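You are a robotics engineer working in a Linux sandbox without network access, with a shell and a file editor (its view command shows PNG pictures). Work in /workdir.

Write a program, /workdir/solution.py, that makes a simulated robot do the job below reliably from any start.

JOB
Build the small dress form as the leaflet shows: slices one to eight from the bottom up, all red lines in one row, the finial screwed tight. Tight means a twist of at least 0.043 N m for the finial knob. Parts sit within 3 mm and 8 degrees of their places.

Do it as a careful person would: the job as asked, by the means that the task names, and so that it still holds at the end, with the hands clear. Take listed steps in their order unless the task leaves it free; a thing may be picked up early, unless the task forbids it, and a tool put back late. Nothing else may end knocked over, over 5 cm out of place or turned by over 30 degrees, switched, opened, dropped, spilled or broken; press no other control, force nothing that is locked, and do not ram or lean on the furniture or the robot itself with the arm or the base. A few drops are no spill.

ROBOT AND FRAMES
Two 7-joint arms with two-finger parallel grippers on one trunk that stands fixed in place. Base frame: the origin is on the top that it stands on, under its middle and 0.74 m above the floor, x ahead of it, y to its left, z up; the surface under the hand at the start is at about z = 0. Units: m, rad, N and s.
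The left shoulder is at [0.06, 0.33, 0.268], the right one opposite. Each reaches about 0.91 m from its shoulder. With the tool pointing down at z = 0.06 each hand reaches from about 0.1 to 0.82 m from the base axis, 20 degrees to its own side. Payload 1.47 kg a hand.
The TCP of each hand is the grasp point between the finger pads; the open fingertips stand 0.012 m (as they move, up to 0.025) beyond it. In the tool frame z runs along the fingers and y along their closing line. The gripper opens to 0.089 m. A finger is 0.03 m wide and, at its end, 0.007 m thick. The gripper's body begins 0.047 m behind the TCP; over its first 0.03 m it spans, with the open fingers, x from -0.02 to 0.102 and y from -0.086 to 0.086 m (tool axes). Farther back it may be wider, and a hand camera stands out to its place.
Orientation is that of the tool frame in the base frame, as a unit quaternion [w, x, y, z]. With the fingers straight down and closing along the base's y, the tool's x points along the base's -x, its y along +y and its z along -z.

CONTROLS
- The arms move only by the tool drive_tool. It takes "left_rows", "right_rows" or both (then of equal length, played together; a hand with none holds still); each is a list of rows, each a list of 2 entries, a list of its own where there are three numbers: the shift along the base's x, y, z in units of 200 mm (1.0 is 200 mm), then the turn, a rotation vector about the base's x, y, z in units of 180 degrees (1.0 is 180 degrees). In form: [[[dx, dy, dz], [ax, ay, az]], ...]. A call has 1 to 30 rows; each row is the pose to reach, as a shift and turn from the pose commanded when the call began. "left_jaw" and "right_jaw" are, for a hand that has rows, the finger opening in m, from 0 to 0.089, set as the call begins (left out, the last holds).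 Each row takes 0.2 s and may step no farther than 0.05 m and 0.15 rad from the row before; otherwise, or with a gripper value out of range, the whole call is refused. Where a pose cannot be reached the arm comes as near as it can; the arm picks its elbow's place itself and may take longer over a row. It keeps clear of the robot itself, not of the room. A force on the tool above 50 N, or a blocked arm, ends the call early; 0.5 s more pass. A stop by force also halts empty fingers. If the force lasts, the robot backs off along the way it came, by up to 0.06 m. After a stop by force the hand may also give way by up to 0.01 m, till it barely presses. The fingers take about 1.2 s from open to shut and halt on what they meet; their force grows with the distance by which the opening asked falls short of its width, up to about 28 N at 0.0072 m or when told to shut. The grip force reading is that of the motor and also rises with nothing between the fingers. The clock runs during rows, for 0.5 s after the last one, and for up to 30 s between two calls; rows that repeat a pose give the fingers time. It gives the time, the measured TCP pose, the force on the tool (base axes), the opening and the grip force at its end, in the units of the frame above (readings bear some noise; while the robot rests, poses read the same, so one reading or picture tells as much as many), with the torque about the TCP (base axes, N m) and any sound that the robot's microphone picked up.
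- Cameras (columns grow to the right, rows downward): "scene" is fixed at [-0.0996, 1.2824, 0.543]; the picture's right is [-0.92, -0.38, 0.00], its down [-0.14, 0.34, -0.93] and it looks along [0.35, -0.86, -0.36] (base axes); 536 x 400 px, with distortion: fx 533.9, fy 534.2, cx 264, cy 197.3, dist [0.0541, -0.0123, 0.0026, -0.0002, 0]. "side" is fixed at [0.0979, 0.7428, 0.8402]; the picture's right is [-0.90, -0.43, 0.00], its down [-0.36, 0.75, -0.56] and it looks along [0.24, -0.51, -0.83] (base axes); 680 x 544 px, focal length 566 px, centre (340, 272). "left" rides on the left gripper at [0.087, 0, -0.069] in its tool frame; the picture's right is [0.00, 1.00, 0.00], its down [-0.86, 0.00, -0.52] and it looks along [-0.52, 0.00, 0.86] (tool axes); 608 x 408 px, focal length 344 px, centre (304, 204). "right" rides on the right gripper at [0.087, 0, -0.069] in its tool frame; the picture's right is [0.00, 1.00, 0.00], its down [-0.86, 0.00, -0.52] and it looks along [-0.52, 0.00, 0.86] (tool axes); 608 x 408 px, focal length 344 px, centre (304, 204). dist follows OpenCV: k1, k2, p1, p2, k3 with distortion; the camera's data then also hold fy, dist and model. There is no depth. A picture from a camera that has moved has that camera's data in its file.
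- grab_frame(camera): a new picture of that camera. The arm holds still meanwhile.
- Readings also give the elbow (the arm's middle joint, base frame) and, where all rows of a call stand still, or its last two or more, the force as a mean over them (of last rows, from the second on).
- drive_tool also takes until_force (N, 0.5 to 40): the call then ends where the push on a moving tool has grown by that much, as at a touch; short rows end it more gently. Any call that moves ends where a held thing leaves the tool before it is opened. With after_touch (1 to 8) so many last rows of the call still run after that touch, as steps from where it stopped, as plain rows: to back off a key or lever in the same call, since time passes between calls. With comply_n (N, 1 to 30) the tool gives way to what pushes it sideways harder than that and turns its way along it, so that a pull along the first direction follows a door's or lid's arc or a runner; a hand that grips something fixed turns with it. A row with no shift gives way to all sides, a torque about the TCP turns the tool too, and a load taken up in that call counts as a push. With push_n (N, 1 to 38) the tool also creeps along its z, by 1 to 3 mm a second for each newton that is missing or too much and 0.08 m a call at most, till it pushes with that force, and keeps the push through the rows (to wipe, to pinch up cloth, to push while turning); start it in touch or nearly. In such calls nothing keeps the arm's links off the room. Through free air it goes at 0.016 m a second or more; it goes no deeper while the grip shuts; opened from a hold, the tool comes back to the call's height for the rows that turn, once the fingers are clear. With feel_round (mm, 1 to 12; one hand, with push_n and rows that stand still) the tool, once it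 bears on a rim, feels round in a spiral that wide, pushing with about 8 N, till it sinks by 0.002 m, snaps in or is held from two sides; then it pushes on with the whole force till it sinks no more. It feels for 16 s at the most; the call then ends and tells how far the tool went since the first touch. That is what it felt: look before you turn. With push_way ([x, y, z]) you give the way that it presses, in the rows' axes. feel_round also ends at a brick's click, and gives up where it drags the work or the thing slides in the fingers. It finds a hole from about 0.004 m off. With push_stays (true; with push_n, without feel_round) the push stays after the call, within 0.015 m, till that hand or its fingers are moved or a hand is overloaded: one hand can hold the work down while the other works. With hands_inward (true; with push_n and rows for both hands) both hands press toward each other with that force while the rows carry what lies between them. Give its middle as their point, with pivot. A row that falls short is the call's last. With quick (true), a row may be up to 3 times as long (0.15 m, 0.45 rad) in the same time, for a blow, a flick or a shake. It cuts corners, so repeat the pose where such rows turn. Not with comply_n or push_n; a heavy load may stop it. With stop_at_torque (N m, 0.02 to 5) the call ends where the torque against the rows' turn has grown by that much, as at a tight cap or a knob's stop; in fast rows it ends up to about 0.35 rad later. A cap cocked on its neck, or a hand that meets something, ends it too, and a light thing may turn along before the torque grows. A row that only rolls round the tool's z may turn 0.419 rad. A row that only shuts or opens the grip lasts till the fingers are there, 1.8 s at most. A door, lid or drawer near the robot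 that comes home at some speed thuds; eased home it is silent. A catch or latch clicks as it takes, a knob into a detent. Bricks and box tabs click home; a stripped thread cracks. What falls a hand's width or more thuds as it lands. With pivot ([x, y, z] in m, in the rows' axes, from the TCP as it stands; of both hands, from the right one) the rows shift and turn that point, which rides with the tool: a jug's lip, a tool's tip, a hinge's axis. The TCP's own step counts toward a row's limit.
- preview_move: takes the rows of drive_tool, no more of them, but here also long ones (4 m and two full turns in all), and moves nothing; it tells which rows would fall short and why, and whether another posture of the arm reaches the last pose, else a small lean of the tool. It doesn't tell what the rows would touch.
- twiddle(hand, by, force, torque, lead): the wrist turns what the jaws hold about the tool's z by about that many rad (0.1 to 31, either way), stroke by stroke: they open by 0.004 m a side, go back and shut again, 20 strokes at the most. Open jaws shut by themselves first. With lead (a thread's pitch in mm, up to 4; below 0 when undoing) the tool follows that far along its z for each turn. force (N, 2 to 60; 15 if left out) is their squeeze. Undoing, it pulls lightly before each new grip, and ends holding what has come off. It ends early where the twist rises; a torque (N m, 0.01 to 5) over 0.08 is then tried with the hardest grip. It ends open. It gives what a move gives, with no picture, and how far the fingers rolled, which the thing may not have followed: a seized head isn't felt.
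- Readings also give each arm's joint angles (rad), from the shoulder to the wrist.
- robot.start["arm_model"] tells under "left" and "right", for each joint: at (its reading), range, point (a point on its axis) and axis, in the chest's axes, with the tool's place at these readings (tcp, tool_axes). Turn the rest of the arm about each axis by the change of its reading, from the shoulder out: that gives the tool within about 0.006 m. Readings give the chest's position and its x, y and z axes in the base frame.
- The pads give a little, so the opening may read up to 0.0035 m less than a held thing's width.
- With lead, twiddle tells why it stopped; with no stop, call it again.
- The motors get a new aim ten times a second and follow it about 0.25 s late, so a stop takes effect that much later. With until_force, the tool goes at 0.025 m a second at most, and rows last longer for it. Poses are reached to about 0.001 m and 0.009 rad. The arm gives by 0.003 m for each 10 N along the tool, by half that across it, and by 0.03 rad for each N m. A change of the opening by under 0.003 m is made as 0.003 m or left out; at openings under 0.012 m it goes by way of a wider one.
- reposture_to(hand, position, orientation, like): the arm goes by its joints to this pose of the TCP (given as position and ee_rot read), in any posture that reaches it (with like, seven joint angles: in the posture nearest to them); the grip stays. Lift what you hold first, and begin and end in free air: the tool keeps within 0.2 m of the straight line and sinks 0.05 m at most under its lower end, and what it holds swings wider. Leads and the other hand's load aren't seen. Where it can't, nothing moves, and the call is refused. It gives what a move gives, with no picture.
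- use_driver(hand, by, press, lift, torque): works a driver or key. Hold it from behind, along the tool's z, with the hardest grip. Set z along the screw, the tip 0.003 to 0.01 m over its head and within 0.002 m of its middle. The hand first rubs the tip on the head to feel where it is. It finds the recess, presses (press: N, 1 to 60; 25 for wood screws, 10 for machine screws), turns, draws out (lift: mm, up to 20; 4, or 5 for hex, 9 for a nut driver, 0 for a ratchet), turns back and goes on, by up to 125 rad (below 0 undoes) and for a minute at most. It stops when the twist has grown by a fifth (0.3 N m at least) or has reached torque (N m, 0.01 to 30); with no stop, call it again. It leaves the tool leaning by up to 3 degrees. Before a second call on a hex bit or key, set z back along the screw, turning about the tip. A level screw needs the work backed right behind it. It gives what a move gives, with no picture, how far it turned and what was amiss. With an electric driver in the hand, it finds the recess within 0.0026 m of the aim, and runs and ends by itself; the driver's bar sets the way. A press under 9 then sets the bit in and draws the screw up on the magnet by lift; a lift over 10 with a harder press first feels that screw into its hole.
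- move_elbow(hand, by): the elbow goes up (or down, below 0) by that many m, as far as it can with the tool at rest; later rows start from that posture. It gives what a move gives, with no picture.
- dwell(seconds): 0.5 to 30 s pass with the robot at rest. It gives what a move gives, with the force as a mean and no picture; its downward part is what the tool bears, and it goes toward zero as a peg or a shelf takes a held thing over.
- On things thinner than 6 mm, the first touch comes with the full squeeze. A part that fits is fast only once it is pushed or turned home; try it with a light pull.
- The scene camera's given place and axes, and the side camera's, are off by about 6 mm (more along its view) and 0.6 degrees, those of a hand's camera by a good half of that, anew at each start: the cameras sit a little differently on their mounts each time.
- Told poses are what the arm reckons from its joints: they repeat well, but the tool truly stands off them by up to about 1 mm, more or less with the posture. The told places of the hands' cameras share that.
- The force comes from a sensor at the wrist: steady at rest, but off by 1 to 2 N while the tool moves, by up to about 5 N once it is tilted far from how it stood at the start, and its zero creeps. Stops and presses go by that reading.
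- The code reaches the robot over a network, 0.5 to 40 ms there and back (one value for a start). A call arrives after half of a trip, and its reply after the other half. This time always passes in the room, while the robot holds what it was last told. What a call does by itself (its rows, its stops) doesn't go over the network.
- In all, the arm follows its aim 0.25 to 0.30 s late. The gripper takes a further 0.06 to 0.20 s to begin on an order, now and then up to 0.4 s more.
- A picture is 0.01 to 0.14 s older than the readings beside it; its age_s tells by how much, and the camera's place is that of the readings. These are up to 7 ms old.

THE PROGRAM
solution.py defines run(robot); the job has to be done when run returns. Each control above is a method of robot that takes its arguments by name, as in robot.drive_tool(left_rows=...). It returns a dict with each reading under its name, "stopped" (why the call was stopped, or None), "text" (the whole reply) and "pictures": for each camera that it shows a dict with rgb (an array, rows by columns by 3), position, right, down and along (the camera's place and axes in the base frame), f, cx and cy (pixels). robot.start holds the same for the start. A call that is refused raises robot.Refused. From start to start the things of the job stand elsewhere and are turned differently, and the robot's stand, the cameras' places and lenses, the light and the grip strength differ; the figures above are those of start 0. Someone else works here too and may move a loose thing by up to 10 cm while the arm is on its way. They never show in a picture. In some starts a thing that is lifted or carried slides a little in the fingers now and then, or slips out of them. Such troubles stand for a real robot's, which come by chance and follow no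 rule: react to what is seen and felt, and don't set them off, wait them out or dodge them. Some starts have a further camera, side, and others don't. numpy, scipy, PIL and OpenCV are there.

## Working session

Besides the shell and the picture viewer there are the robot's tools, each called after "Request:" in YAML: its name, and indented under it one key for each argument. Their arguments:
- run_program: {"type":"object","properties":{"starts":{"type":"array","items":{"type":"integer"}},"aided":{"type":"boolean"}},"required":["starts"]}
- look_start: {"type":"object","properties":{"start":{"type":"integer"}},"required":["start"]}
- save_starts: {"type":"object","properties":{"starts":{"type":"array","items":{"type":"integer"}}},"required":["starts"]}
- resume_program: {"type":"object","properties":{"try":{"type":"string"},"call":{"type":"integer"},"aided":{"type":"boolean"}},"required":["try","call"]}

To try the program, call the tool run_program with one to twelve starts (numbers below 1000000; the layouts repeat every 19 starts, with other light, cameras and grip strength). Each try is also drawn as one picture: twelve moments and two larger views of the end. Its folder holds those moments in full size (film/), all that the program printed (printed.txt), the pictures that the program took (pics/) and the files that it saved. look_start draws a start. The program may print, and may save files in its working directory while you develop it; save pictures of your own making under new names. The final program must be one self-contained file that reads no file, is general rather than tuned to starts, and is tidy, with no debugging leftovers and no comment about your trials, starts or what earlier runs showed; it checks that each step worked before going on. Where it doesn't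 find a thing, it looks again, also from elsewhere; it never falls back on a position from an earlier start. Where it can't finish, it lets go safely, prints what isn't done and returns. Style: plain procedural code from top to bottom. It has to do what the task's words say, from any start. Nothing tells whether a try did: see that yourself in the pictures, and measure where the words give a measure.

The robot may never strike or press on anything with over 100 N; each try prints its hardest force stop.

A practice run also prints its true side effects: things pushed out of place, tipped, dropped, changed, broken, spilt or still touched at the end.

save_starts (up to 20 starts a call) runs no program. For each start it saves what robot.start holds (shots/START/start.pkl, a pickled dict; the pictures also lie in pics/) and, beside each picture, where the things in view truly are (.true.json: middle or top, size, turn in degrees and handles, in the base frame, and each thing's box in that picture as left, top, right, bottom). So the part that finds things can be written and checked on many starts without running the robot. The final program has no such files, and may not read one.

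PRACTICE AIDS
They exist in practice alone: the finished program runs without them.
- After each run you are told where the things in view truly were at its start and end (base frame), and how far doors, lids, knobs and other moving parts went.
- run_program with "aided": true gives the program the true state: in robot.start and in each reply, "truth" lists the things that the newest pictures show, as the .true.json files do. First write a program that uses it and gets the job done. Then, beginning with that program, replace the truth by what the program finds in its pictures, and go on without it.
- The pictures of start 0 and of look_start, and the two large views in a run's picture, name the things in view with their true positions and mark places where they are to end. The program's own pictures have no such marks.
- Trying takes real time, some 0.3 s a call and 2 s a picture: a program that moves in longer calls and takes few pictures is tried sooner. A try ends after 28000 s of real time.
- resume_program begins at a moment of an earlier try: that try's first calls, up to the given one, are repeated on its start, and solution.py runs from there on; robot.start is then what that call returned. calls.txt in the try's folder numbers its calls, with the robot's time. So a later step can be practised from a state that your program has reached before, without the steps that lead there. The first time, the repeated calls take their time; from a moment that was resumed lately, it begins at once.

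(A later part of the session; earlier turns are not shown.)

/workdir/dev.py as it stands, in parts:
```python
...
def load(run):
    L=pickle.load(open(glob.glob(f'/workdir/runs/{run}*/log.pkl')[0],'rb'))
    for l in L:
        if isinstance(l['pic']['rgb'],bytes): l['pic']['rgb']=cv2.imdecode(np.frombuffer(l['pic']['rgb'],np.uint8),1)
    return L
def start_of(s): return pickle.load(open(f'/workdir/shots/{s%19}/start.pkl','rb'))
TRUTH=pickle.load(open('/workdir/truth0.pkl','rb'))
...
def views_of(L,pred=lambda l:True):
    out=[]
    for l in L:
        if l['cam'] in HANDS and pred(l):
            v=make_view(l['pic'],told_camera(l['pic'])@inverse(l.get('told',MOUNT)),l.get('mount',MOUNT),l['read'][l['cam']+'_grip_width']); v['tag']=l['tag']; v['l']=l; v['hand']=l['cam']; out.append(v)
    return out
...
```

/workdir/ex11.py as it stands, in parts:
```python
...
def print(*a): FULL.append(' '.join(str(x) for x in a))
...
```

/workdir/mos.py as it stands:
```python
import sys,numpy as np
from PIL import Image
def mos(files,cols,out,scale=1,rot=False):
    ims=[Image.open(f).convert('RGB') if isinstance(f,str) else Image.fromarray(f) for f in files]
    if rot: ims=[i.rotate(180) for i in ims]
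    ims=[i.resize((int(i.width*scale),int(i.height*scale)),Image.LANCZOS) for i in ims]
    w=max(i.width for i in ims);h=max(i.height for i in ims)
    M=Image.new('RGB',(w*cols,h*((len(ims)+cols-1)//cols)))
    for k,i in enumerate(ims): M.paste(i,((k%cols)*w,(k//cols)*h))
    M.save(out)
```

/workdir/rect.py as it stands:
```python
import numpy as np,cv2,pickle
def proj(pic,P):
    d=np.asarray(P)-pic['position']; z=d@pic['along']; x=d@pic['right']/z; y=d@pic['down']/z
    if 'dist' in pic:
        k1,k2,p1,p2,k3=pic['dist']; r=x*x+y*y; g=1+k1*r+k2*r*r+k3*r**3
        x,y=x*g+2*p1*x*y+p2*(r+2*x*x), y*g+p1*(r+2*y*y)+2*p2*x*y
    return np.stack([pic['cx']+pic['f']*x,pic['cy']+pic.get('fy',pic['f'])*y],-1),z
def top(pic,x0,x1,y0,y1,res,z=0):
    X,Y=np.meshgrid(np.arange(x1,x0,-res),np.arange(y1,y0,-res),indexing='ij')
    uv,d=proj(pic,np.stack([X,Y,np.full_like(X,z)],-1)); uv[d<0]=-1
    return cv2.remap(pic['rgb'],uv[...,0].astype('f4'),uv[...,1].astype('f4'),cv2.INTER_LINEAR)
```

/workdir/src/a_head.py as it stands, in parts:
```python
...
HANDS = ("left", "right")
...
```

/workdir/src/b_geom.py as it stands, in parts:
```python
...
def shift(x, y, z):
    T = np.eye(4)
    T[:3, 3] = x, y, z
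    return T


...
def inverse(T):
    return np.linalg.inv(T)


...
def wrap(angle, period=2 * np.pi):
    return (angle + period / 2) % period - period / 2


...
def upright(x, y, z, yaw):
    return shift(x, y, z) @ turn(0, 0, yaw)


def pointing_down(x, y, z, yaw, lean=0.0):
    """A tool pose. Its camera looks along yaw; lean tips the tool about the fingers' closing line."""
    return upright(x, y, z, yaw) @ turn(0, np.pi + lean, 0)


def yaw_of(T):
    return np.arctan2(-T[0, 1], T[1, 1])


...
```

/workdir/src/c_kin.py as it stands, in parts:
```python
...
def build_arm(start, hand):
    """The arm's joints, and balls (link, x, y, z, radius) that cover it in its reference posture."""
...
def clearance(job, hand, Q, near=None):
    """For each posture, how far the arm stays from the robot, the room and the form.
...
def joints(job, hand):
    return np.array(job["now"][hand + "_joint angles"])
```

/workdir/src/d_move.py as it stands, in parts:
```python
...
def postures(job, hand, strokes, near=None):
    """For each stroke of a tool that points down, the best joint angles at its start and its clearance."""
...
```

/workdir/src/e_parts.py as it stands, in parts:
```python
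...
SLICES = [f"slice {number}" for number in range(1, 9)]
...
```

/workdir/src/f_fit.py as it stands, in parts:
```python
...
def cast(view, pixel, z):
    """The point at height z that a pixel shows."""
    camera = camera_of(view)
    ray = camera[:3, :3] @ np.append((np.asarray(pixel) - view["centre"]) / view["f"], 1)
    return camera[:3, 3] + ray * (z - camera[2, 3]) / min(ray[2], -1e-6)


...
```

```bash
cd /workdir && cat > t13.py <<'EOF'
from dev import *
np.set_printoptions(suppress=True,linewidth=170,precision=3)
L=load('021_start39'); S=start_of(39)
print({k:v for k,v in L[0]['read'].items() if k!='truth'})
for l in L: print(l['n'],l['tag'],l['read']['left_joint angles'],l['read']['left_position'],l['read']['right_joint angles'])
job={'arm':{h:build_arm(S,h) for h in HANDS},'form':upright(0.283,-0.095,0,0),'top':'foot','room':{'leaflet':0.41,'middle':-0.095},'now':L[-1]['read']}
q=joints(job,'left'); print(clearance(job,'left',q[None]))
x,y=0.283,-0.095
vant = [(0.9, 0.08), (1.7, 0.2), (2.5, 0.07), (3.0, 0.1), (-2.5, 0.2), (-1.7, 0.08), (-0.9, 0.16), (0, 0.1)]
tools = np.array([pointing_down(x, y, 0.01, yaw, lean) @ shift(0, 0, -back) for yaw, back in vant for lean in (0, 0.35, -0.3)])
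Q,g=postures(job,'left',tools[:,None],'table'); print(g)
k=np.argmax(g); print(Q[k],clearance(job,'left',q+np.linspace(0,1,21)[:,None]*(Q[k]-q)))
EOF
python3 t13.py
```

```text
{'stopped': None, 'time': 11.3, 'left_position': [0.3608, 0.5693, 0.2798], 'left_ee_rot': [0.001, 1.0, -0.001, 0.0], 'left_wrist_force': [0.1, 0.0, 0.0], 'left_moment': [0.0, 0.01, 0.0], 'left_grip_width': 0.0204, 'left_gripper_force': 0.1, 'left_joint angles': [-0.632, -0.314, -0.037, 2.211, -0.01, 1.246, -0.663], 'left_elbow': [0.026, 0.307, 0.5629], 'right_position': [0.335, -0.0468, 0.2856], 'right_ee_rot': [-0.001, 0.998, 0.047, 0.052], 'right_wrist_force': [0.0, -0.1, 0.0], 'right_moment': [0.02, -0.01, 0.0], 'right_grip_width': 0.02, 'right_gripper_force': 0.0, 'right_joint angles': [0.799, -0.342, 0.035, 2.239, -0.065, 1.171, 0.761], 'right_elbow': [0.0251, -0.3639, 0.562], 'chest position': [0.0001, -0.0, 0.2681], 'chest axes': [[1.0, 0.0, 0.0], [0.0, 1.0, 0.0], [0.0, 0.0, 1.0]], 'head pan, tilt': [-0.262, 1.127], 'left_mean force': [0.03, 0.07, -0.02], 'right_mean force': [0.08, 0.01, 0.05], "left joints allow a turn about the tool's z of": [0.698, -5.236], "right joints allow a turn about the tool's z of": [1.745, -6.283], 'taken': ''}
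6 find_form  [-0.632, -0.314, -0.037, 2.211, -0.01, 1.246, -0.663] [0.3608, 0.5693, 0.2798] [0.799, -0.342, 0.035, 2.239, -0.065, 1.171, 0.761]
9 find_form  [-0.632, -0.314, -0.037, 2.211, -0.01, 1.246, -0.663] [0.361, 0.5692, 0.2798] [0.264, -0.737, 0.002, 2.55, 0.138, 1.131, -0.62]
13 find_form  [-0.632, -0.314, -0.037, 2.211, -0.01, 1.246, -0.665] [0.3609, 0.5694, 0.2799] [0.62, -0.176, 0.026, 2.075, 0.286, 1.257, -1.672]
16 find_form  [-0.632, -0.314, -0.037, 2.211, -0.01, 1.246, -0.663] [0.3611, 0.5691, 0.2799] [0.36, -0.625, 0.002, 2.492, 0.171, 1.056, -0.648]
19 find_form  [-0.632, -0.314, -0.037, 2.211, -0.01, 1.246, -0.663] [0.361, 0.5692, 0.2799] [0.496, -0.635, 0.0, 2.459, -0.019, 1.222, 0.161]
[0.016]
[-0.041  0.016 -0.    -0.04   0.001 -0.076 -0.041  0.016 -0.066 -0.04   0.016 -0.03  -0.047 -0.003 -0.012 -0.041 -0.037  0.016 -0.042 -0.077  0.016 -0.04  -0.015  0.016]
[ 0.93   0.188  0.     2.296  0.581  0.648 -1.778] [ 0.016  0.016  0.016  0.016  0.016  0.016  0.016  0.016  0.016  0.016  0.003 -0.008 -0.012 -0.008 -0.     0.009  0.016  0.016  0.011  0.001 -0.01 ]
```

View /workdir/runs/021_start39/film.png

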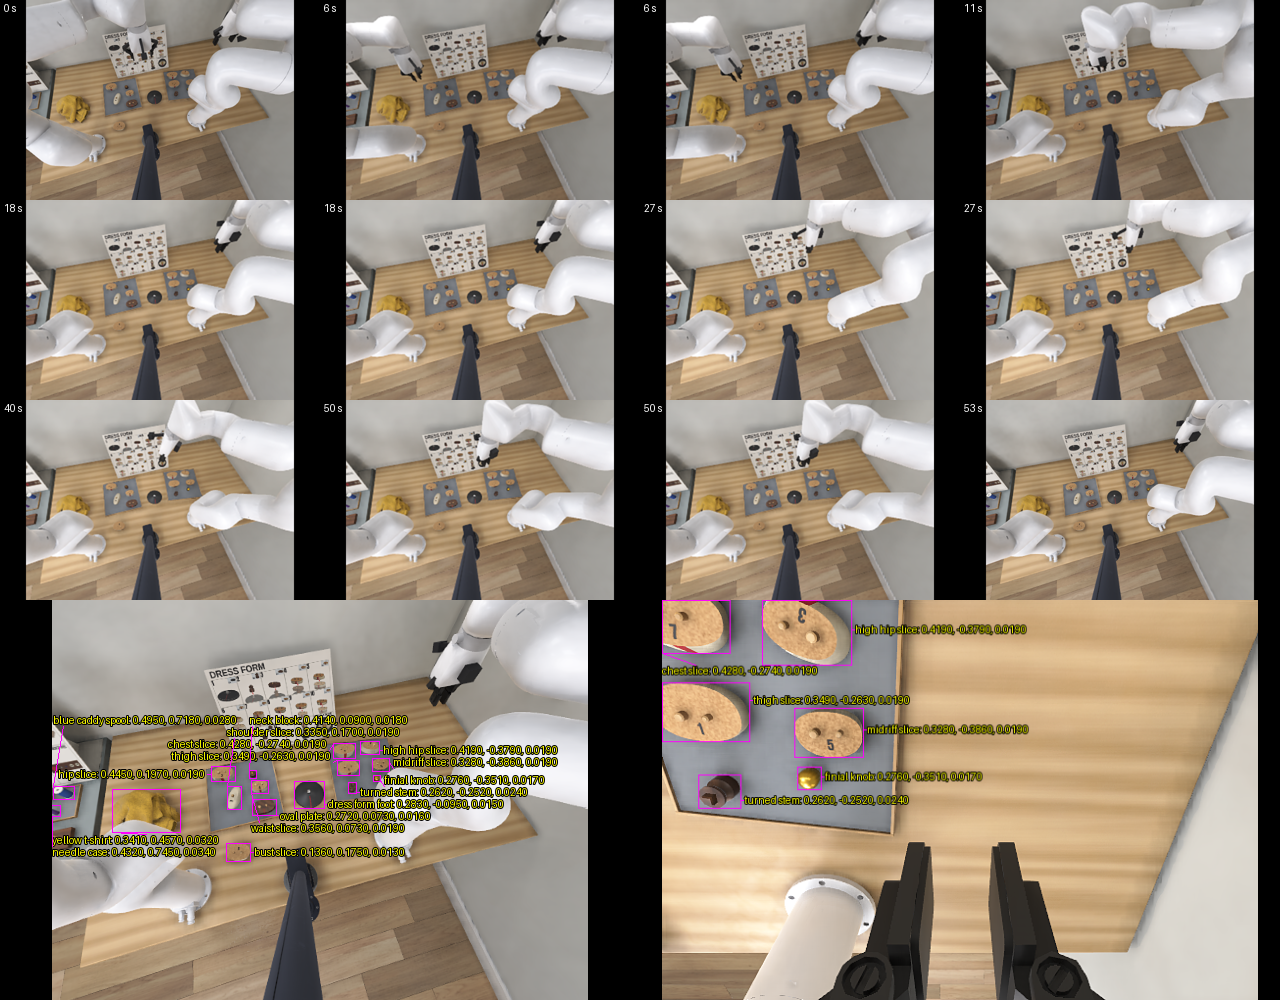

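```bash
cd /workdir && python3 - <<'EOF'
from dev import *
np.set_printoptions(suppress=True,linewidth=170,precision=3)
for r,k,px in (('018_start25',2,(1302-912,203)),('018_start19',2,(1298-912,507-306)),('018_start25',3,(1733-1368,212)),('018_start19',3,(1731-1368,519-306))):
    v=views_of(load(r))[k]; print(r,cast(v,np.array(px)*608/456,0))
for s in range(19):
    t=TRUTH[s]; t=t if isinstance(t,dict) else {x['name']:x for x in t}
    print(s,round(t['dress form foot']['centre'][1]-t['slice tray']['centre'][1],3),t['slice tray']['centre'][:2],end=' | ')
print()
# tracking error at the second in-hand look
import re
E=[]
for s in (40,42,47,48,49,50,51,53,54,55,56):
    V=views_of(load('021_start%d'%s))
    for a,b in zip(V,V[1:]):
        if a['tag'].startswith('set_on') and b['tag']==a['tag'] and len(a['l'].get('fits',[]))==2 and len(b['l'].get('fits',[]))==1:
            (n,Ta),(m,Tt)=a['l']['fits']; held=inverse(a['tool'])@Ta
            if n in SLICES or n=='plate':
                now=b['tool']@held; now2=b['l']['fits'][0][1]; E.append([*((now-Tt)[:2,3]*1000),np.degrees(wrap(yaw_of(now)-yaw_of(Tt),np.pi/2)),*((now2-now)[:2,3]*1000)])
E=np.array(E); print(len(E),E.mean(0),E.std(0),np.abs(E).max(0))
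EOF
```

```text
018_start25 [ 0.692 -0.54   0.   ]
018_start19 [ 0.702 -0.533  0.   ]
018_start25 [ 0.695 -0.537  0.   ]
018_start19 [ 0.696 -0.528  0.   ]
0 -0.223 [0.307, 0.385] | 1 -0.23 [0.357, 0.135] | 2 -0.228 [0.357, 0.435] | 3 -0.221 [0.307, 0.385] | Traceback (most recent call last):
  File "<stdin>", line 7, in <module>
KeyError: 'slice tray'
```

```bash
cd /workdir && python3 - <<'EOF'
from dev import *
np.set_printoptions(suppress=True,linewidth=170,precision=3)
for s in range(19):
    t=TRUTH[s]; t=t if isinstance(t,dict) else {x['name']:x for x in t}
    if 'slice tray' in t: print(s,round(t['dress form foot']['centre'][1]-t['slice tray']['centre'][1],3),t['slice tray']['centre'][:2],end=' | ')
print()
E=[]
for s in (40,42,47,48,49,50,51,53,54,55,56):
    V=views_of(load('021_start%d'%s))
    for a,b in zip(V,V[1:]):
        if a['tag'].startswith('set_on') and b['tag']==a['tag'] and len(a['l'].get('fits',[]))==2 and len(b['l'].get('fits',[]))==1:
            (n,Ta),(m,Tt)=a['l']['fits']; held=inverse(a['tool'])@Ta
            if n in SLICES or n=='plate':
                now=b['tool']@held; now2=b['l']['fits'][0][1]; E.append([*((now-Tt)[:2,3]*1000),np.degrees(wrap(yaw_of(now)-yaw_of(Tt),np.pi/2)),*((now2-now)[:2,3]*1000)])
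E=np.array(E); print(len(E),E.mean(0),E.std(0),np.abs(E).max(0))
EOF
grep -h "in hand stem" runs/021*/full.txt | cut -c1-120 | head -40; grep -h "measure stem" runs/021_start5[01345]/full.txt | cut -c1-120
```

```text
0 -0.223 [0.307, 0.385] | 1 -0.23 [0.357, 0.135] | 2 -0.228 [0.357, 0.435] | 3 -0.221 [0.307, 0.385] | 5 -0.228 [0.357, 0.235] | 6 -0.229 [0.307, 0.385] | 7 -0.225 [0.257, 0.235] | 8 -0.224 [0.354, 0.188] | 10 -0.226 [0.357, 0.235] | 11 -0.233 [0.357, 0.335] | 12 -0.231 [0.357, 0.335] | 13 -0.223 [0.35, 0.237] | 14 -0.22 [0.257, 0.235] | 15 -0.221 [0.357, 0.335] | 16 -0.218 [0.357, 0.435] | 17 -0.216 [0.307, 0.385] | 18 -0.236 [0.357, 0.235] | 
109 [-0.029  0.105  0.028  0.028 -0.025] [0.549 0.559 0.162 0.13  0.112] [1.532 1.858 0.512 0.593 0.344]
   in hand stem [ 0.7 -0.4  0.3  0.4 -0.3 -4.5] edge 0.66 truth [  0.1  -0.6  -0.3   0.5   0.7 175.6]
   in hand stem [ 0.4 -0.   0.5 -0.1  0.1 -1.7] edge 0.56 truth [ -0.6   0.4   0.7  -0.2  -0.2 173.5]
   in hand stem [ 0.2 -0.4 -0.1 -0.2 -0.3  3.1] edge 0.65 truth [ -0.3  -0.5  -0.3   0.5  -0.2 178.5]
   in hand stem [ 0.7 -0.   1.2 -0.5  0.3 -3.6] edge 0.59 truth [ -0.8  -0.1   1.   -0.5  -0.4 174.9]
   in hand stem [-0.6 -0.5  0.9 -1.4  0.4 -6.6] edge 0.60 truth [ -1.   -0.2   2.    0.6  -1.8 168.5]
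   in hand stem [ 0.3  0.  -0.1 -0.2 -0.2  3.3] edge 0.62 truth [  0.3   0.9  -0.1  -0.3  -0.2 -86.5]
   in hand stem [  0.4  -0.2   0.3  -0.8  -0.9 -10.7] edge 0.57 truth [ -0.2   0.9   0.2  -1.5  -0.1 -97. ]
   in hand stem [-1.2 -0.3 -0.8  0.6 -0.3 11.6] edge 0.63 truth [  0.    1.3  -0.5  -0.   -0.4 -86. ]
   in hand stem [ 0.3 -0.2  0.3  0.  -0.1 -2.7] edge 0.53 truth [  0.    0.7   0.4   0.2  -0.1 -88. ]
   in hand stem [ 0.4  0.1  0.8  0.4  0.4 -3.7] edge 0.57 truth [ -0.5   0.7   0.8  -0.1  -0.5 -90.1]
   in hand stem [ 0.6 -0.1  0.4 -0.1  0.   2.5] edge 0.62 truth [-0.1 -0.5  0.2  0.1 -0.2  3.2]
   in hand stem [ 0.  -0.3  0.4 -0.   0.1  0.3] edge 0.55 truth [-0.3 -0.4  1.3 -0.1 -0.3  2.9]
   in hand stem [ 0.1 -0.2  0.3 -0.  -0.1 -0.2] edge 0.61 truth [ 0.2 -0.9  0.2 -0.2 -0.4  2.2]
   in hand stem [ 0.  -0.2  0.2 -0.1 -0.1 -9.2] edge 0.54 truth [ 0.  -1.1  1.  -0.  -0.1 -6.5]
   in hand stem [ 0.3 -0.   0.1  0.1 -0.4  6.8] edge 0.58 truth [ 0.  -0.8  1.1 -0.1  0.6  0.2]
   in hand stem [-0.4 -0.3  0.5 -0.2 -0.1  2.5] edge 0.67 truth [   0.3    0.3    0.3   -0.6    0.3 -177.8]
   in hand stem [ 0.3 -0.   0.3  0.2 -0.1 -5.5] edge 0.58 truth [ -0.8  -0.1  -0.1  -0.3   0.5 176.9]
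   in hand stem [ 0.  -0.1  0.1 -0.3  0.1  5.4] edge 0.60 truth [  -0.6    0.2    0.6    0.1    0.1 -177.8]
   in hand stem [  0.5  -0.4   0.1   0.3  -0.1 -11.1] edge 0.63 truth [ 0.3  0.2 -0.   0.4  0.  79.9]
   in hand stem [-0.2  0.4  0.5  0.1  0.2  0.4] edge 0.55 truth [-0.3 -0.5 -0.1  0.   0.2 80.1]
   in hand stem [-0.5 -1.2 -0.  -0.7  0.1 -1.4] edge 0.57 truth [ 0.5 -0.8 -0.1 -0.4 -0.3 77.8]
   in hand stem [-0.2  0.3  0.5 -0.7  0.1  5.8] edge 0.54 truth [ 0.3 -0.1  1.1 -1.1 -0.3 83.2]
   in hand stem [0.4 0.6 0.7 0.2 0.3 1.5] edge 0.54 truth [-0.5  0.1  0.4  0.7  0.1 85.6]
   in hand stem [ 0.  -0.3  0.  -0.2 -0.5 -3. ] edge 0.62 truth [  0.6  -0.7  -0.4   0.7  -0.3 176.7]
   in hand stem [ 0.  -0.2  0.2 -0.   0.2 -3.1] edge 0.61 truth [  0.1  -0.4   0.8  -0.7   0.4 173.5]
   in hand stem [-0.1 -0.1  0.  -0.2  0.  -1.2] edge 0.56 truth [  0.5  -0.3   0.1  -0.6  -0.6 175.8]
   in hand stem [-0.  -0.1  0.1  0.1 -0.1 -0.3] edge 0.58 truth [ -0.4  -0.7   0.3  -0.    0.  -90.5]
   in hand stem [ 0.4 -0.   0.4 -0.6 -0.2  2.7] edge 0.56 truth [ -0.1  -1.3   1.2  -0.6   0.3 -87.3]
   in hand stem [ 0.3  0.3  0.5  0.1 -0.1  8.7] edge 0.48 truth [  0.1  -1.2   0.7   0.1   0.2 -81.8]
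   in hand stem [  0.7  -0.3   0.2   1.2  -0.2 -12.4] edge 0.56 truth [-0.1 -1.   0.   1.1  0.5 77. ]
   in hand stem [-0.2  0.7  0.9  1.3  0.2  9.5] edge 0.57 truth [-0.1 -0.5  1.   0.8  0.9 86.2]
   in hand stem [-0.4  0.2  0.4  0.4  0.4 10.5] edge 0.58 truth [-0.8 -0.7  1.9 -0.   0.6 98. ]
   in hand stem [-0.6  0.5  0.4  0.  -0.2 -2.7] edge 0.65 truth [  0.2  -0.4  -0.2  -0.2  -0.2 -93.1]
   in hand stem [ 0.5 -0.   0.8 -0.2  0.1  4.2] edge 0.59 truth [ -0.3  -0.8   1.3  -0.2   0.1 -88.3]
   in hand stem [ 0.1 -0.2  0.3 -0.4  0.3 -0. ] edge 0.62 truth [ -0.6  -0.7   1.5   0.1   0.2 -88.8]
   in hand stem [ 0.2 -0.6 -0.5  0.7 -0.1 -3. ] edge 0.51 truth [-0.3 -0.6 -0.3  0.6  0.7 87.6]
   in hand stem [-0.3  0.5  0.6 -0.   0.4  3.1] edge 0.53 truth [-0.6 -0.1  0.1 -0.5  0.  90.7]
   in hand stem [ -0.4  -0.4   0.4  -0.5  -0.3 -12.2] edge 0.47 truth [-0.4 -0.9  0.9 -0.1 -0.5 78.2]
   in hand stem [ 0.1 -0.4 -0.  -0.3  0.  -1.3] edge 0.60 truth [ -1.5  -0.7   0.6  -0.2   0.1 -91.2]
   in hand stem [-0.   0.4  0.4  0.  -0.1  2.2] edge 0.55 truth [ -0.4   0.    0.6   0.2   0.  -88.8]
   measure stem [  0.5   0.6   0.4  -0.    0.  -12.5] edge 0.55 truth [   0.4   -0.7   -0.6    0.     0.  -152.3]
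   measure stem [  0.   -0.2   0.3   0.    0.  -21.2] edge 0.61 truth [   0.3   -0.6   -0.3    0.     0.  -173.6]
   measure stem [ 0.1  0.6  0.5 -0.  -0.   2.5] edge 0.63 truth [ 0.4  0.4  0.5 -0.  -0.  -0.7]
   measure stem [ 0.   0.4  0.   0.  -0.   3.6] edge 0.55 truth [ 0.3  0.2  0.   0.  -0.   0.4]
   measure stem [ 0.1  0.4  1.6 -0.   0.   2. ] edge 0.60 truth [ -1.   -0.3  -0.8  -0.    0.  -90.2]
   measure stem [ 0.3  0.1  0.4 -0.   0.  -0. ] edge 0.60 truth [ -0.9  -0.6  -0.4  -0.    0.  -90.2]
   measure stem [ 0.1  0.4  0.7 -0.   0.  -2.7] edge 0.59 truth [  -0.8   -1.2    0.7    0.     0.  -178.9]
   measure stem [ 0.2 -0.8  0.3 -0.  -0.  -5.2] edge 0.49 truth [ -0.9  -0.1   0.3   0.   -0.  178.6]
   measure stem [ 0.2 -0.9  0.4 -0.  -0.  -5.5] edge 0.50 truth [ -1.    0.    0.4   0.   -0.  177.3]
   measure stem [-1.7  0.8  2.5 -0.  -0.  -0.3] edge 0.62 truth [-0.1 -0.5 -0.6 -0.  -0.  90. ]
   measure stem [ 0.   0.1  0.5 -0.   0.   1.2] edge 0.57 truth [-0.1 -0.5 -0.1 -0.  -0.  91.1]
   measure stem [ 0.2  0.4  0.3 -0.   0.  -2.8] edge 0.58 truth [-0.3 -0.4  0.3 -0.   0.  90.6]
   measure stem [ 0.6 -0.   0.3 -0.  -0.  -3.1] edge 0.55 truth [ 0.1 -0.   0.3 -0.  -0.  90.3]
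   measure stem [ 0.5  0.3  0.5 -0.  -0.   5.5] edge 0.61 truth [ -0.4  -0.5  -0.6  -0.   -0.  -90.9]
   measure stem [-0.   0.   0.3 -0.  -0.   0.5] edge 0.63 truth [ -0.4  -0.5  -0.3  -0.    0.  -90.4]
   measure stem [-0.   0.3  0.4  0.   0.  -0.2] edge 0.57 truth [  -0.5   -0.3    0.4    0.    -0.  -178.7]
   measure stem [-0.1  0.3  0.1  0.   0.  -2.8] edge 0.56 truth [ -0.5  -0.2   0.1  -0.    0.  178.7]
   measure stem [  0.5  -1.1   3.2  -0.    0.  -13.3] edge 0.54 truth [ 0.7 -0.3 -1.  -0.  -0.  89.9]
   measure stem [-0.   0.3  0.6 -0.   0.  -1. ] edge 0.50 truth [ 0.4 -0.4 -0.4 -0.  -0.  88.9]
   measure stem [0.5 0.3 1.3 0.  0.  7.2] edge 0.50 truth [  -0.7   -1.4    1.3    0.    -0.  -175.9]
   measure stem [-1.1 -0.3  1.1 -0.  -0.   3.9] edge 0.46 truth [   0.9   -0.9    1.1   -0.     0.  -179.2]
```

```bash
cd /workdir; ls; wc -l src/*.py; cat mk.py; cat src/a_head.py src/b_geom.py src/c_kin.py
```

```text
ba.pkl
ba2.pkl
dev.py
dig.pkl
ex10.py
ex11.py
ex12.py
ex13.py
ex6.py
ex7.py
ex8.py
ex9.py
feas.py
feas2.py
feas3.py
lay.txt
mk.py
mos.py
old
pics
rect.py
runs
shots
show.py
solution.py
src
st8.pkl
start0
t10.py
t11.py
t12.py
t13.py
t2.py
t3.py
t4.py
t5.py
t6.py
t7.py
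t8.py
t9.py
truth0.pkl
v
yaws.py
   16 src/a_head.py
   56 src/b_geom.py
  154 src/c_kin.py
  142 src/d_move.py
  137 src/e_parts.py
  239 src/f_fit.py
  130 src/g_find.py
  111 src/h_survey.py
   74 src/i_setup.py
  163 src/j_grasp.py
  146 src/k_build.py
  100 src/l_screw.py
   22 src/m_run.py
   43 src/z_dbg.py
 1533 total
import sys,glob,base64,zlib
s=''.join(open(f).read() for f in sorted(glob.glob('/workdir/src/[a-y]_*.py')))
if len(sys.argv)>1:
    s+=open('/workdir/src/z_dbg.py').read()
    if len(sys.argv)>2: s+='\nimport base64,zlib\nSTATE=pickle.loads(zlib.decompress(base64.b64decode(%r)))\n'%base64.b64encode(zlib.compress(open(sys.argv[2],'rb').read()))
    s+=open(sys.argv[1]).read()
open('/workdir/solution.py','w').write(s)
compile(s,'solution.py','exec')
"""Builds the small dress form: stem, plate, slices one to eight, neck block and finial on the foot.

Each hand camera is calibrated on the spot. Parts are found in a survey and measured by fitting their
outlines to close pictures: before the grasp, in the fingers, and on the form. Units: m, rad, N.
"""
import cv2
import numpy as np
from scipy.spatial.distance import cdist
from scipy.spatial.transform import Rotation

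HANDS = ("left", "right")
UP = np.array([0.0, 0.0, 1.0])
OPEN = 0.089
TRAY = 0.006    # height of a tray's floor
TWIST = 0.07    # N m; the finial is tight from 0.043 on


# ---------------------------------------------------------------- poses (4 x 4 matrices)

def shift(x, y, z):
    T = np.eye(4)
    T[:3, 3] = x, y, z
    return T


def turn(x, y, z):
    T = np.eye(4)
    T[:3, :3] = Rotation.from_rotvec([x, y, z]).as_matrix()
    return T


def inverse(T):
    return np.linalg.inv(T)


def apply(T, points):
    return np.asarray(points) @ T[:3, :3].T + T[:3, 3]


def rotvec(T):
    return Rotation.from_matrix(T[..., :3, :3]).as_rotvec()


def wrap(angle, period=2 * np.pi):
    return (angle + period / 2) % period - period / 2


def unit(v):
    return v / np.maximum(np.linalg.norm(v, axis=-1, keepdims=True), 1e-12)


def upright(x, y, z, yaw):
    return shift(x, y, z) @ turn(0, 0, yaw)


def pointing_down(x, y, z, yaw, lean=0.0):
    """A tool pose. Its camera looks along yaw; lean tips the tool about the fingers' closing line."""
    return upright(x, y, z, yaw) @ turn(0, np.pi + lean, 0)


def yaw_of(T):
    return np.arctan2(-T[0, 1], T[1, 1])


def tilt_of(T):
    return np.arccos(np.clip(T[2, 2], -1, 1))


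def fingertip(width):
    """How far the fingertips stand beyond the TCP: the fingers ride on 55 mm links."""
    return np.sqrt(0.055 ** 2 - (width / 2 - 0.009) ** 2) - 0.030


# ---------------------------------------------------------------- arm model and clearances

def ball_row(a, b, radius):
    a, b = np.asarray(a, float), np.asarray(b, float)
    count = int(np.ceil(np.linalg.norm(b - a) / max(0.9 * radius, 0.015))) + 1
    return np.column_stack([np.linspace(a, b, count), np.full(count, radius)])


def pedestal_balls():
    """The robot's own camera stand between the arms."""
    return np.vstack([ball_row([0, 0, 0.005], [0, 0, 0.04], 0.052),
                      ball_row([-0.065, 0.014, 0.095], [0.064, 0.014, 0.095], 0.017),
                      ball_row([-0.065, -0.014, 0.095], [0.064, -0.014, 0.095], 0.017),
                      ball_row([0.005, 0, 0.11], [-0.24, 0, 0.9], 0.02)])


def build_arm(start, hand):
    """The arm's joints, and balls (link, x, y, z, radius) that cover it in its reference posture."""
    model = start["arm_model"][hand]
    axis = unit(np.array(model["axis"]))
    point = np.array(model["point"]) + start["chest position"]
    tool = shift(*np.add(model["tcp"], start["chest position"]))
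    tool[:3, :3] = Rotation.from_matrix(np.array(model["tool_axes"]).T).as_matrix()
    shoulder, elbow, wrist = point[1], point[3], point[4]
    upper = unit(point[2] - shoulder)
    fore = axis[4] * np.sign(axis[4] @ (wrist - elbow))
    side2, side4, side6 = axis[1::2] * axis[0, 2]
    rods = [(0, shoulder - 0.24 * UP, shoulder - 0.11 * UP, 0.05),
            (1, shoulder - 0.07 * UP, shoulder, 0.052),
            (1, shoulder, shoulder + 0.07 * side2, 0.052),
            (2, shoulder + 0.075 * side2, shoulder + 0.075 * side2 + 0.1 * upper, 0.048),
            (2, shoulder + 0.075 * side2 + 0.1 * upper, shoulder + 0.15 * upper, 0.048),
            (3, shoulder + 0.2 * upper, elbow, 0.05),
            (3, elbow, elbow - 0.06 * side4, 0.048),
            (4, elbow - 0.06 * side4, wrist - 0.25 * fore - 0.05 * side4, 0.046),
            (4, wrist - 0.25 * fore - 0.05 * side4, wrist - 0.19 * fore, 0.046),
            (5, wrist - 0.15 * fore, wrist + 0.055 * side6, 0.042),
            (6, wrist, apply(tool, [0, 0, -0.26]), 0.044)]
    for a, b, radius in [([0, 0, -0.22], [0, 0, -0.12], 0.046),
                         ([0, -0.025, -0.09], [0, 0.025, -0.09], 0.04),
                         ([0, -0.064, -0.06], [0, 0.064, -0.06], 0.025),
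                         ([-0.047, -0.01, -0.11], [-0.047, 0.01, -0.11], 0.028),
                         ([0.04, 0, -0.12], [0.08, 0, -0.095], 0.013),
                         ([0.093, 0, -0.082], [0.093, 0, -0.082], 0.023),
                         ([0, -0.045, -0.02], [0, 0.045, -0.02], 0.02),
                         ([0, -0.04, 0.005], [0, 0.04, 0.005], 0.02),
                         ([0, -0.025, 0.022], [0, 0.025, 0.022], 0.026),
                         ([-0.025, 0, 0.022], [0.025, 0, 0.022], 0.026)]:
        rods.append((7, apply(tool, a), apply(tool, b), radius))
    balls = np.array([[link, *ball] for link, a, b, radius in rods for ball in ball_row(a, b, radius)])
    return {"axis": axis, "point": point, "tool": tool, "at": np.array(model["at"]),
            "range": np.array(model["range"]), "link": balls[:, 0].astype(int), "balls": balls[:, 1:],
            "tip": (balls[:, 0] == 7) & (apply(inverse(tool), balls[:, 1:4])[:, 2] > -0.03)}


def link_frames(arm, Q):
    """For each row of joint angles, the motion of links 0 to 7 from the reference posture."""
    frames = [np.tile(np.eye(4), (len(Q), 1, 1))]
    for axis, point, angle in zip(arm["axis"], arm["point"], (Q - arm["at"]).T):
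        K = np.cross(np.eye(3), axis)
        step = frames[0].copy()
        step[:, :3, :3] += np.sin(angle)[:, None, None] * K + (1 - np.cos(angle))[:, None, None] * (K @ K)
        step[:, :3, 3] = point - step[:, :3, :3] @ point
        frames.append(frames[-1] @ step)
    return np.stack(frames, 1)


def tool_poses(arm, Q):
    return link_frames(arm, np.atleast_2d(Q))[:, 7] @ arm["tool"]


def ball_centres(arm, Q):
    frames = link_frames(arm, np.atleast_2d(Q))[:, arm["link"]]
    return (frames[..., :3, :3] @ arm["balls"][:, :3, None])[..., 0] + frames[..., :3, 3]


def elbow_up(arm, goals, swivel):
    """Rough joint angles for tool poses that point down, with joint 3 at swivel."""
    away = goals[:, :3, 3] - 0.25 * goals[:, :3, 2] - arm["point"][0]
    bearing = np.arctan2(away[:, 1], away[:, 0])
    Q = np.tile([0, -0.4, 0, 2.3, 0, 1.1, 0], (len(goals), 1))
    Q[:, 2] = swivel
    Q[:, 0] = bearing * arm["axis"][0, 2] - Q[:, 2]
    Q[:, 6] = (bearing - np.arctan2(-goals[:, 0, 1], goals[:, 1, 1]) + np.pi) * arm["axis"][0, 2]
    return Q


def solve_joints(arm, goals, Q):
    """Joint angles for tool poses, found from the angles Q with joint 3 held; and which of them are valid."""
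    for _ in range(25):
        frames = link_frames(arm, Q)
        now = frames[:, 7] @ arm["tool"]
        error = np.hstack([(goals - now)[:, :3, 3], 0.2 * rotvec(goals @ inverse(now))])
        if np.abs(error).max() < 1e-4:
            break
        axes = (frames[:, :7, :3, :3] @ arm["axis"][..., None])[..., 0]
        points = (frames[:, :7, :3, :3] @ arm["point"][..., None])[..., 0] + frames[:, :7, :3, 3]
        J = np.concatenate([np.cross(axes, now[:, None, :3, 3] - points), 0.2 * axes], 2)
        J[:, 2] = 0
        step = (J @ np.linalg.solve(J.transpose(0, 2, 1) @ J + 1e-5 * np.eye(6), error[..., None]))[..., 0]
        Q = Q + step / np.maximum(1, np.abs(step).max(1) / 0.4)[:, None]
    Q = np.where(np.arange(7) % 2, Q, wrap(Q))
    inside = (Q > arm["range"][:, 0] + [0.1, 0.06, 0.1, 0.06, 0.1, 0.06, 0.3]) \
        & (Q < arm["range"][:, 1] - [0.1, 0.06, 0.1, 0.06, 0.1, 0.06, 0.3])
    return Q, inside.all(1) & (np.linalg.norm(error, axis=1) < 0.001)


def ball_gaps(centres, radii, others):
    """For each posture, the least distance between its balls and fixed balls (x, y, z, radius)."""
    distance = cdist(centres.reshape(-1, 3), others[:, :3]) - others[:, 3]
    return (distance.min(1, initial=1.0).reshape(centres.shape[:2]) - radii).min(1)


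def form_balls(job):
    if job["form"] is None:
        return np.zeros((0, 4))
    base = job["form"][:3, 3] * [1, 1, 0]
    return ball_row(base, base + max(SEATS[job["top"]] - 0.005, 0) * UP, 0.05)


def clearance(job, hand, Q, near=None):
    """For each posture, how far the arm stays from the robot, the room and the form.

    At work near the "table" or the "form", the fingers and their load are left out and the hand may come close.
    """
    arm, room, other = job["arm"][hand], job["room"], job["arm"][other_hand(hand)]
    keep = ~arm["tip"] if near else slice(None)
    centres, radii, link = ball_centres(arm, Q)[:, keep], arm["balls"][keep, 3], arm["link"][keep]
    inner, outer = link <= 2, link >= 5
    apart = np.linalg.norm(centres[:, inner, None] - centres[:, None, outer], axis=3)
    own = (apart - radii[inner, None] - radii[outer]).min((1, 2))
    centres, radii, link = centres[:, link > 0], radii[link > 0], link[link > 0]
    robot = np.column_stack([ball_centres(other, joints(job, other_hand(hand)))[0], other["balls"][:, 3]])
    x, y, z = centres.transpose(2, 0, 1)
    ahead, aside = room["leaflet"] - x, y - room["middle"]
    leaflet = np.maximum.reduce([0.81 * ahead + 0.59 * z, ahead, np.abs(aside) - 0.27])
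    cloth = np.maximum(0.45 - aside, z - 0.13)
    shelf = np.maximum(ahead - 0.11, 0.635 - z)
    walls = np.minimum.reduce([aside + 0.69, ahead + 0.21, leaflet, cloth, shelf, z - (0.005 if near else 0.04)])
    links = link < (7 if near == "form" else 8)
    return np.minimum.reduce([own - 0.008, (walls - radii).min(1),
                              ball_gaps(centres, radii, robot[~other["tip"]] if near == "form" else robot) - 0.015,
                              ball_gaps(centres, radii, pedestal_balls()),
                              ball_gaps(centres[:, links], radii[links], form_balls(job))])


def other_hand(hand):
    return HANDS[1 - HANDS.index(hand)]


def joints(job, hand):
    return np.array(job["now"][hand + "_joint angles"])
```

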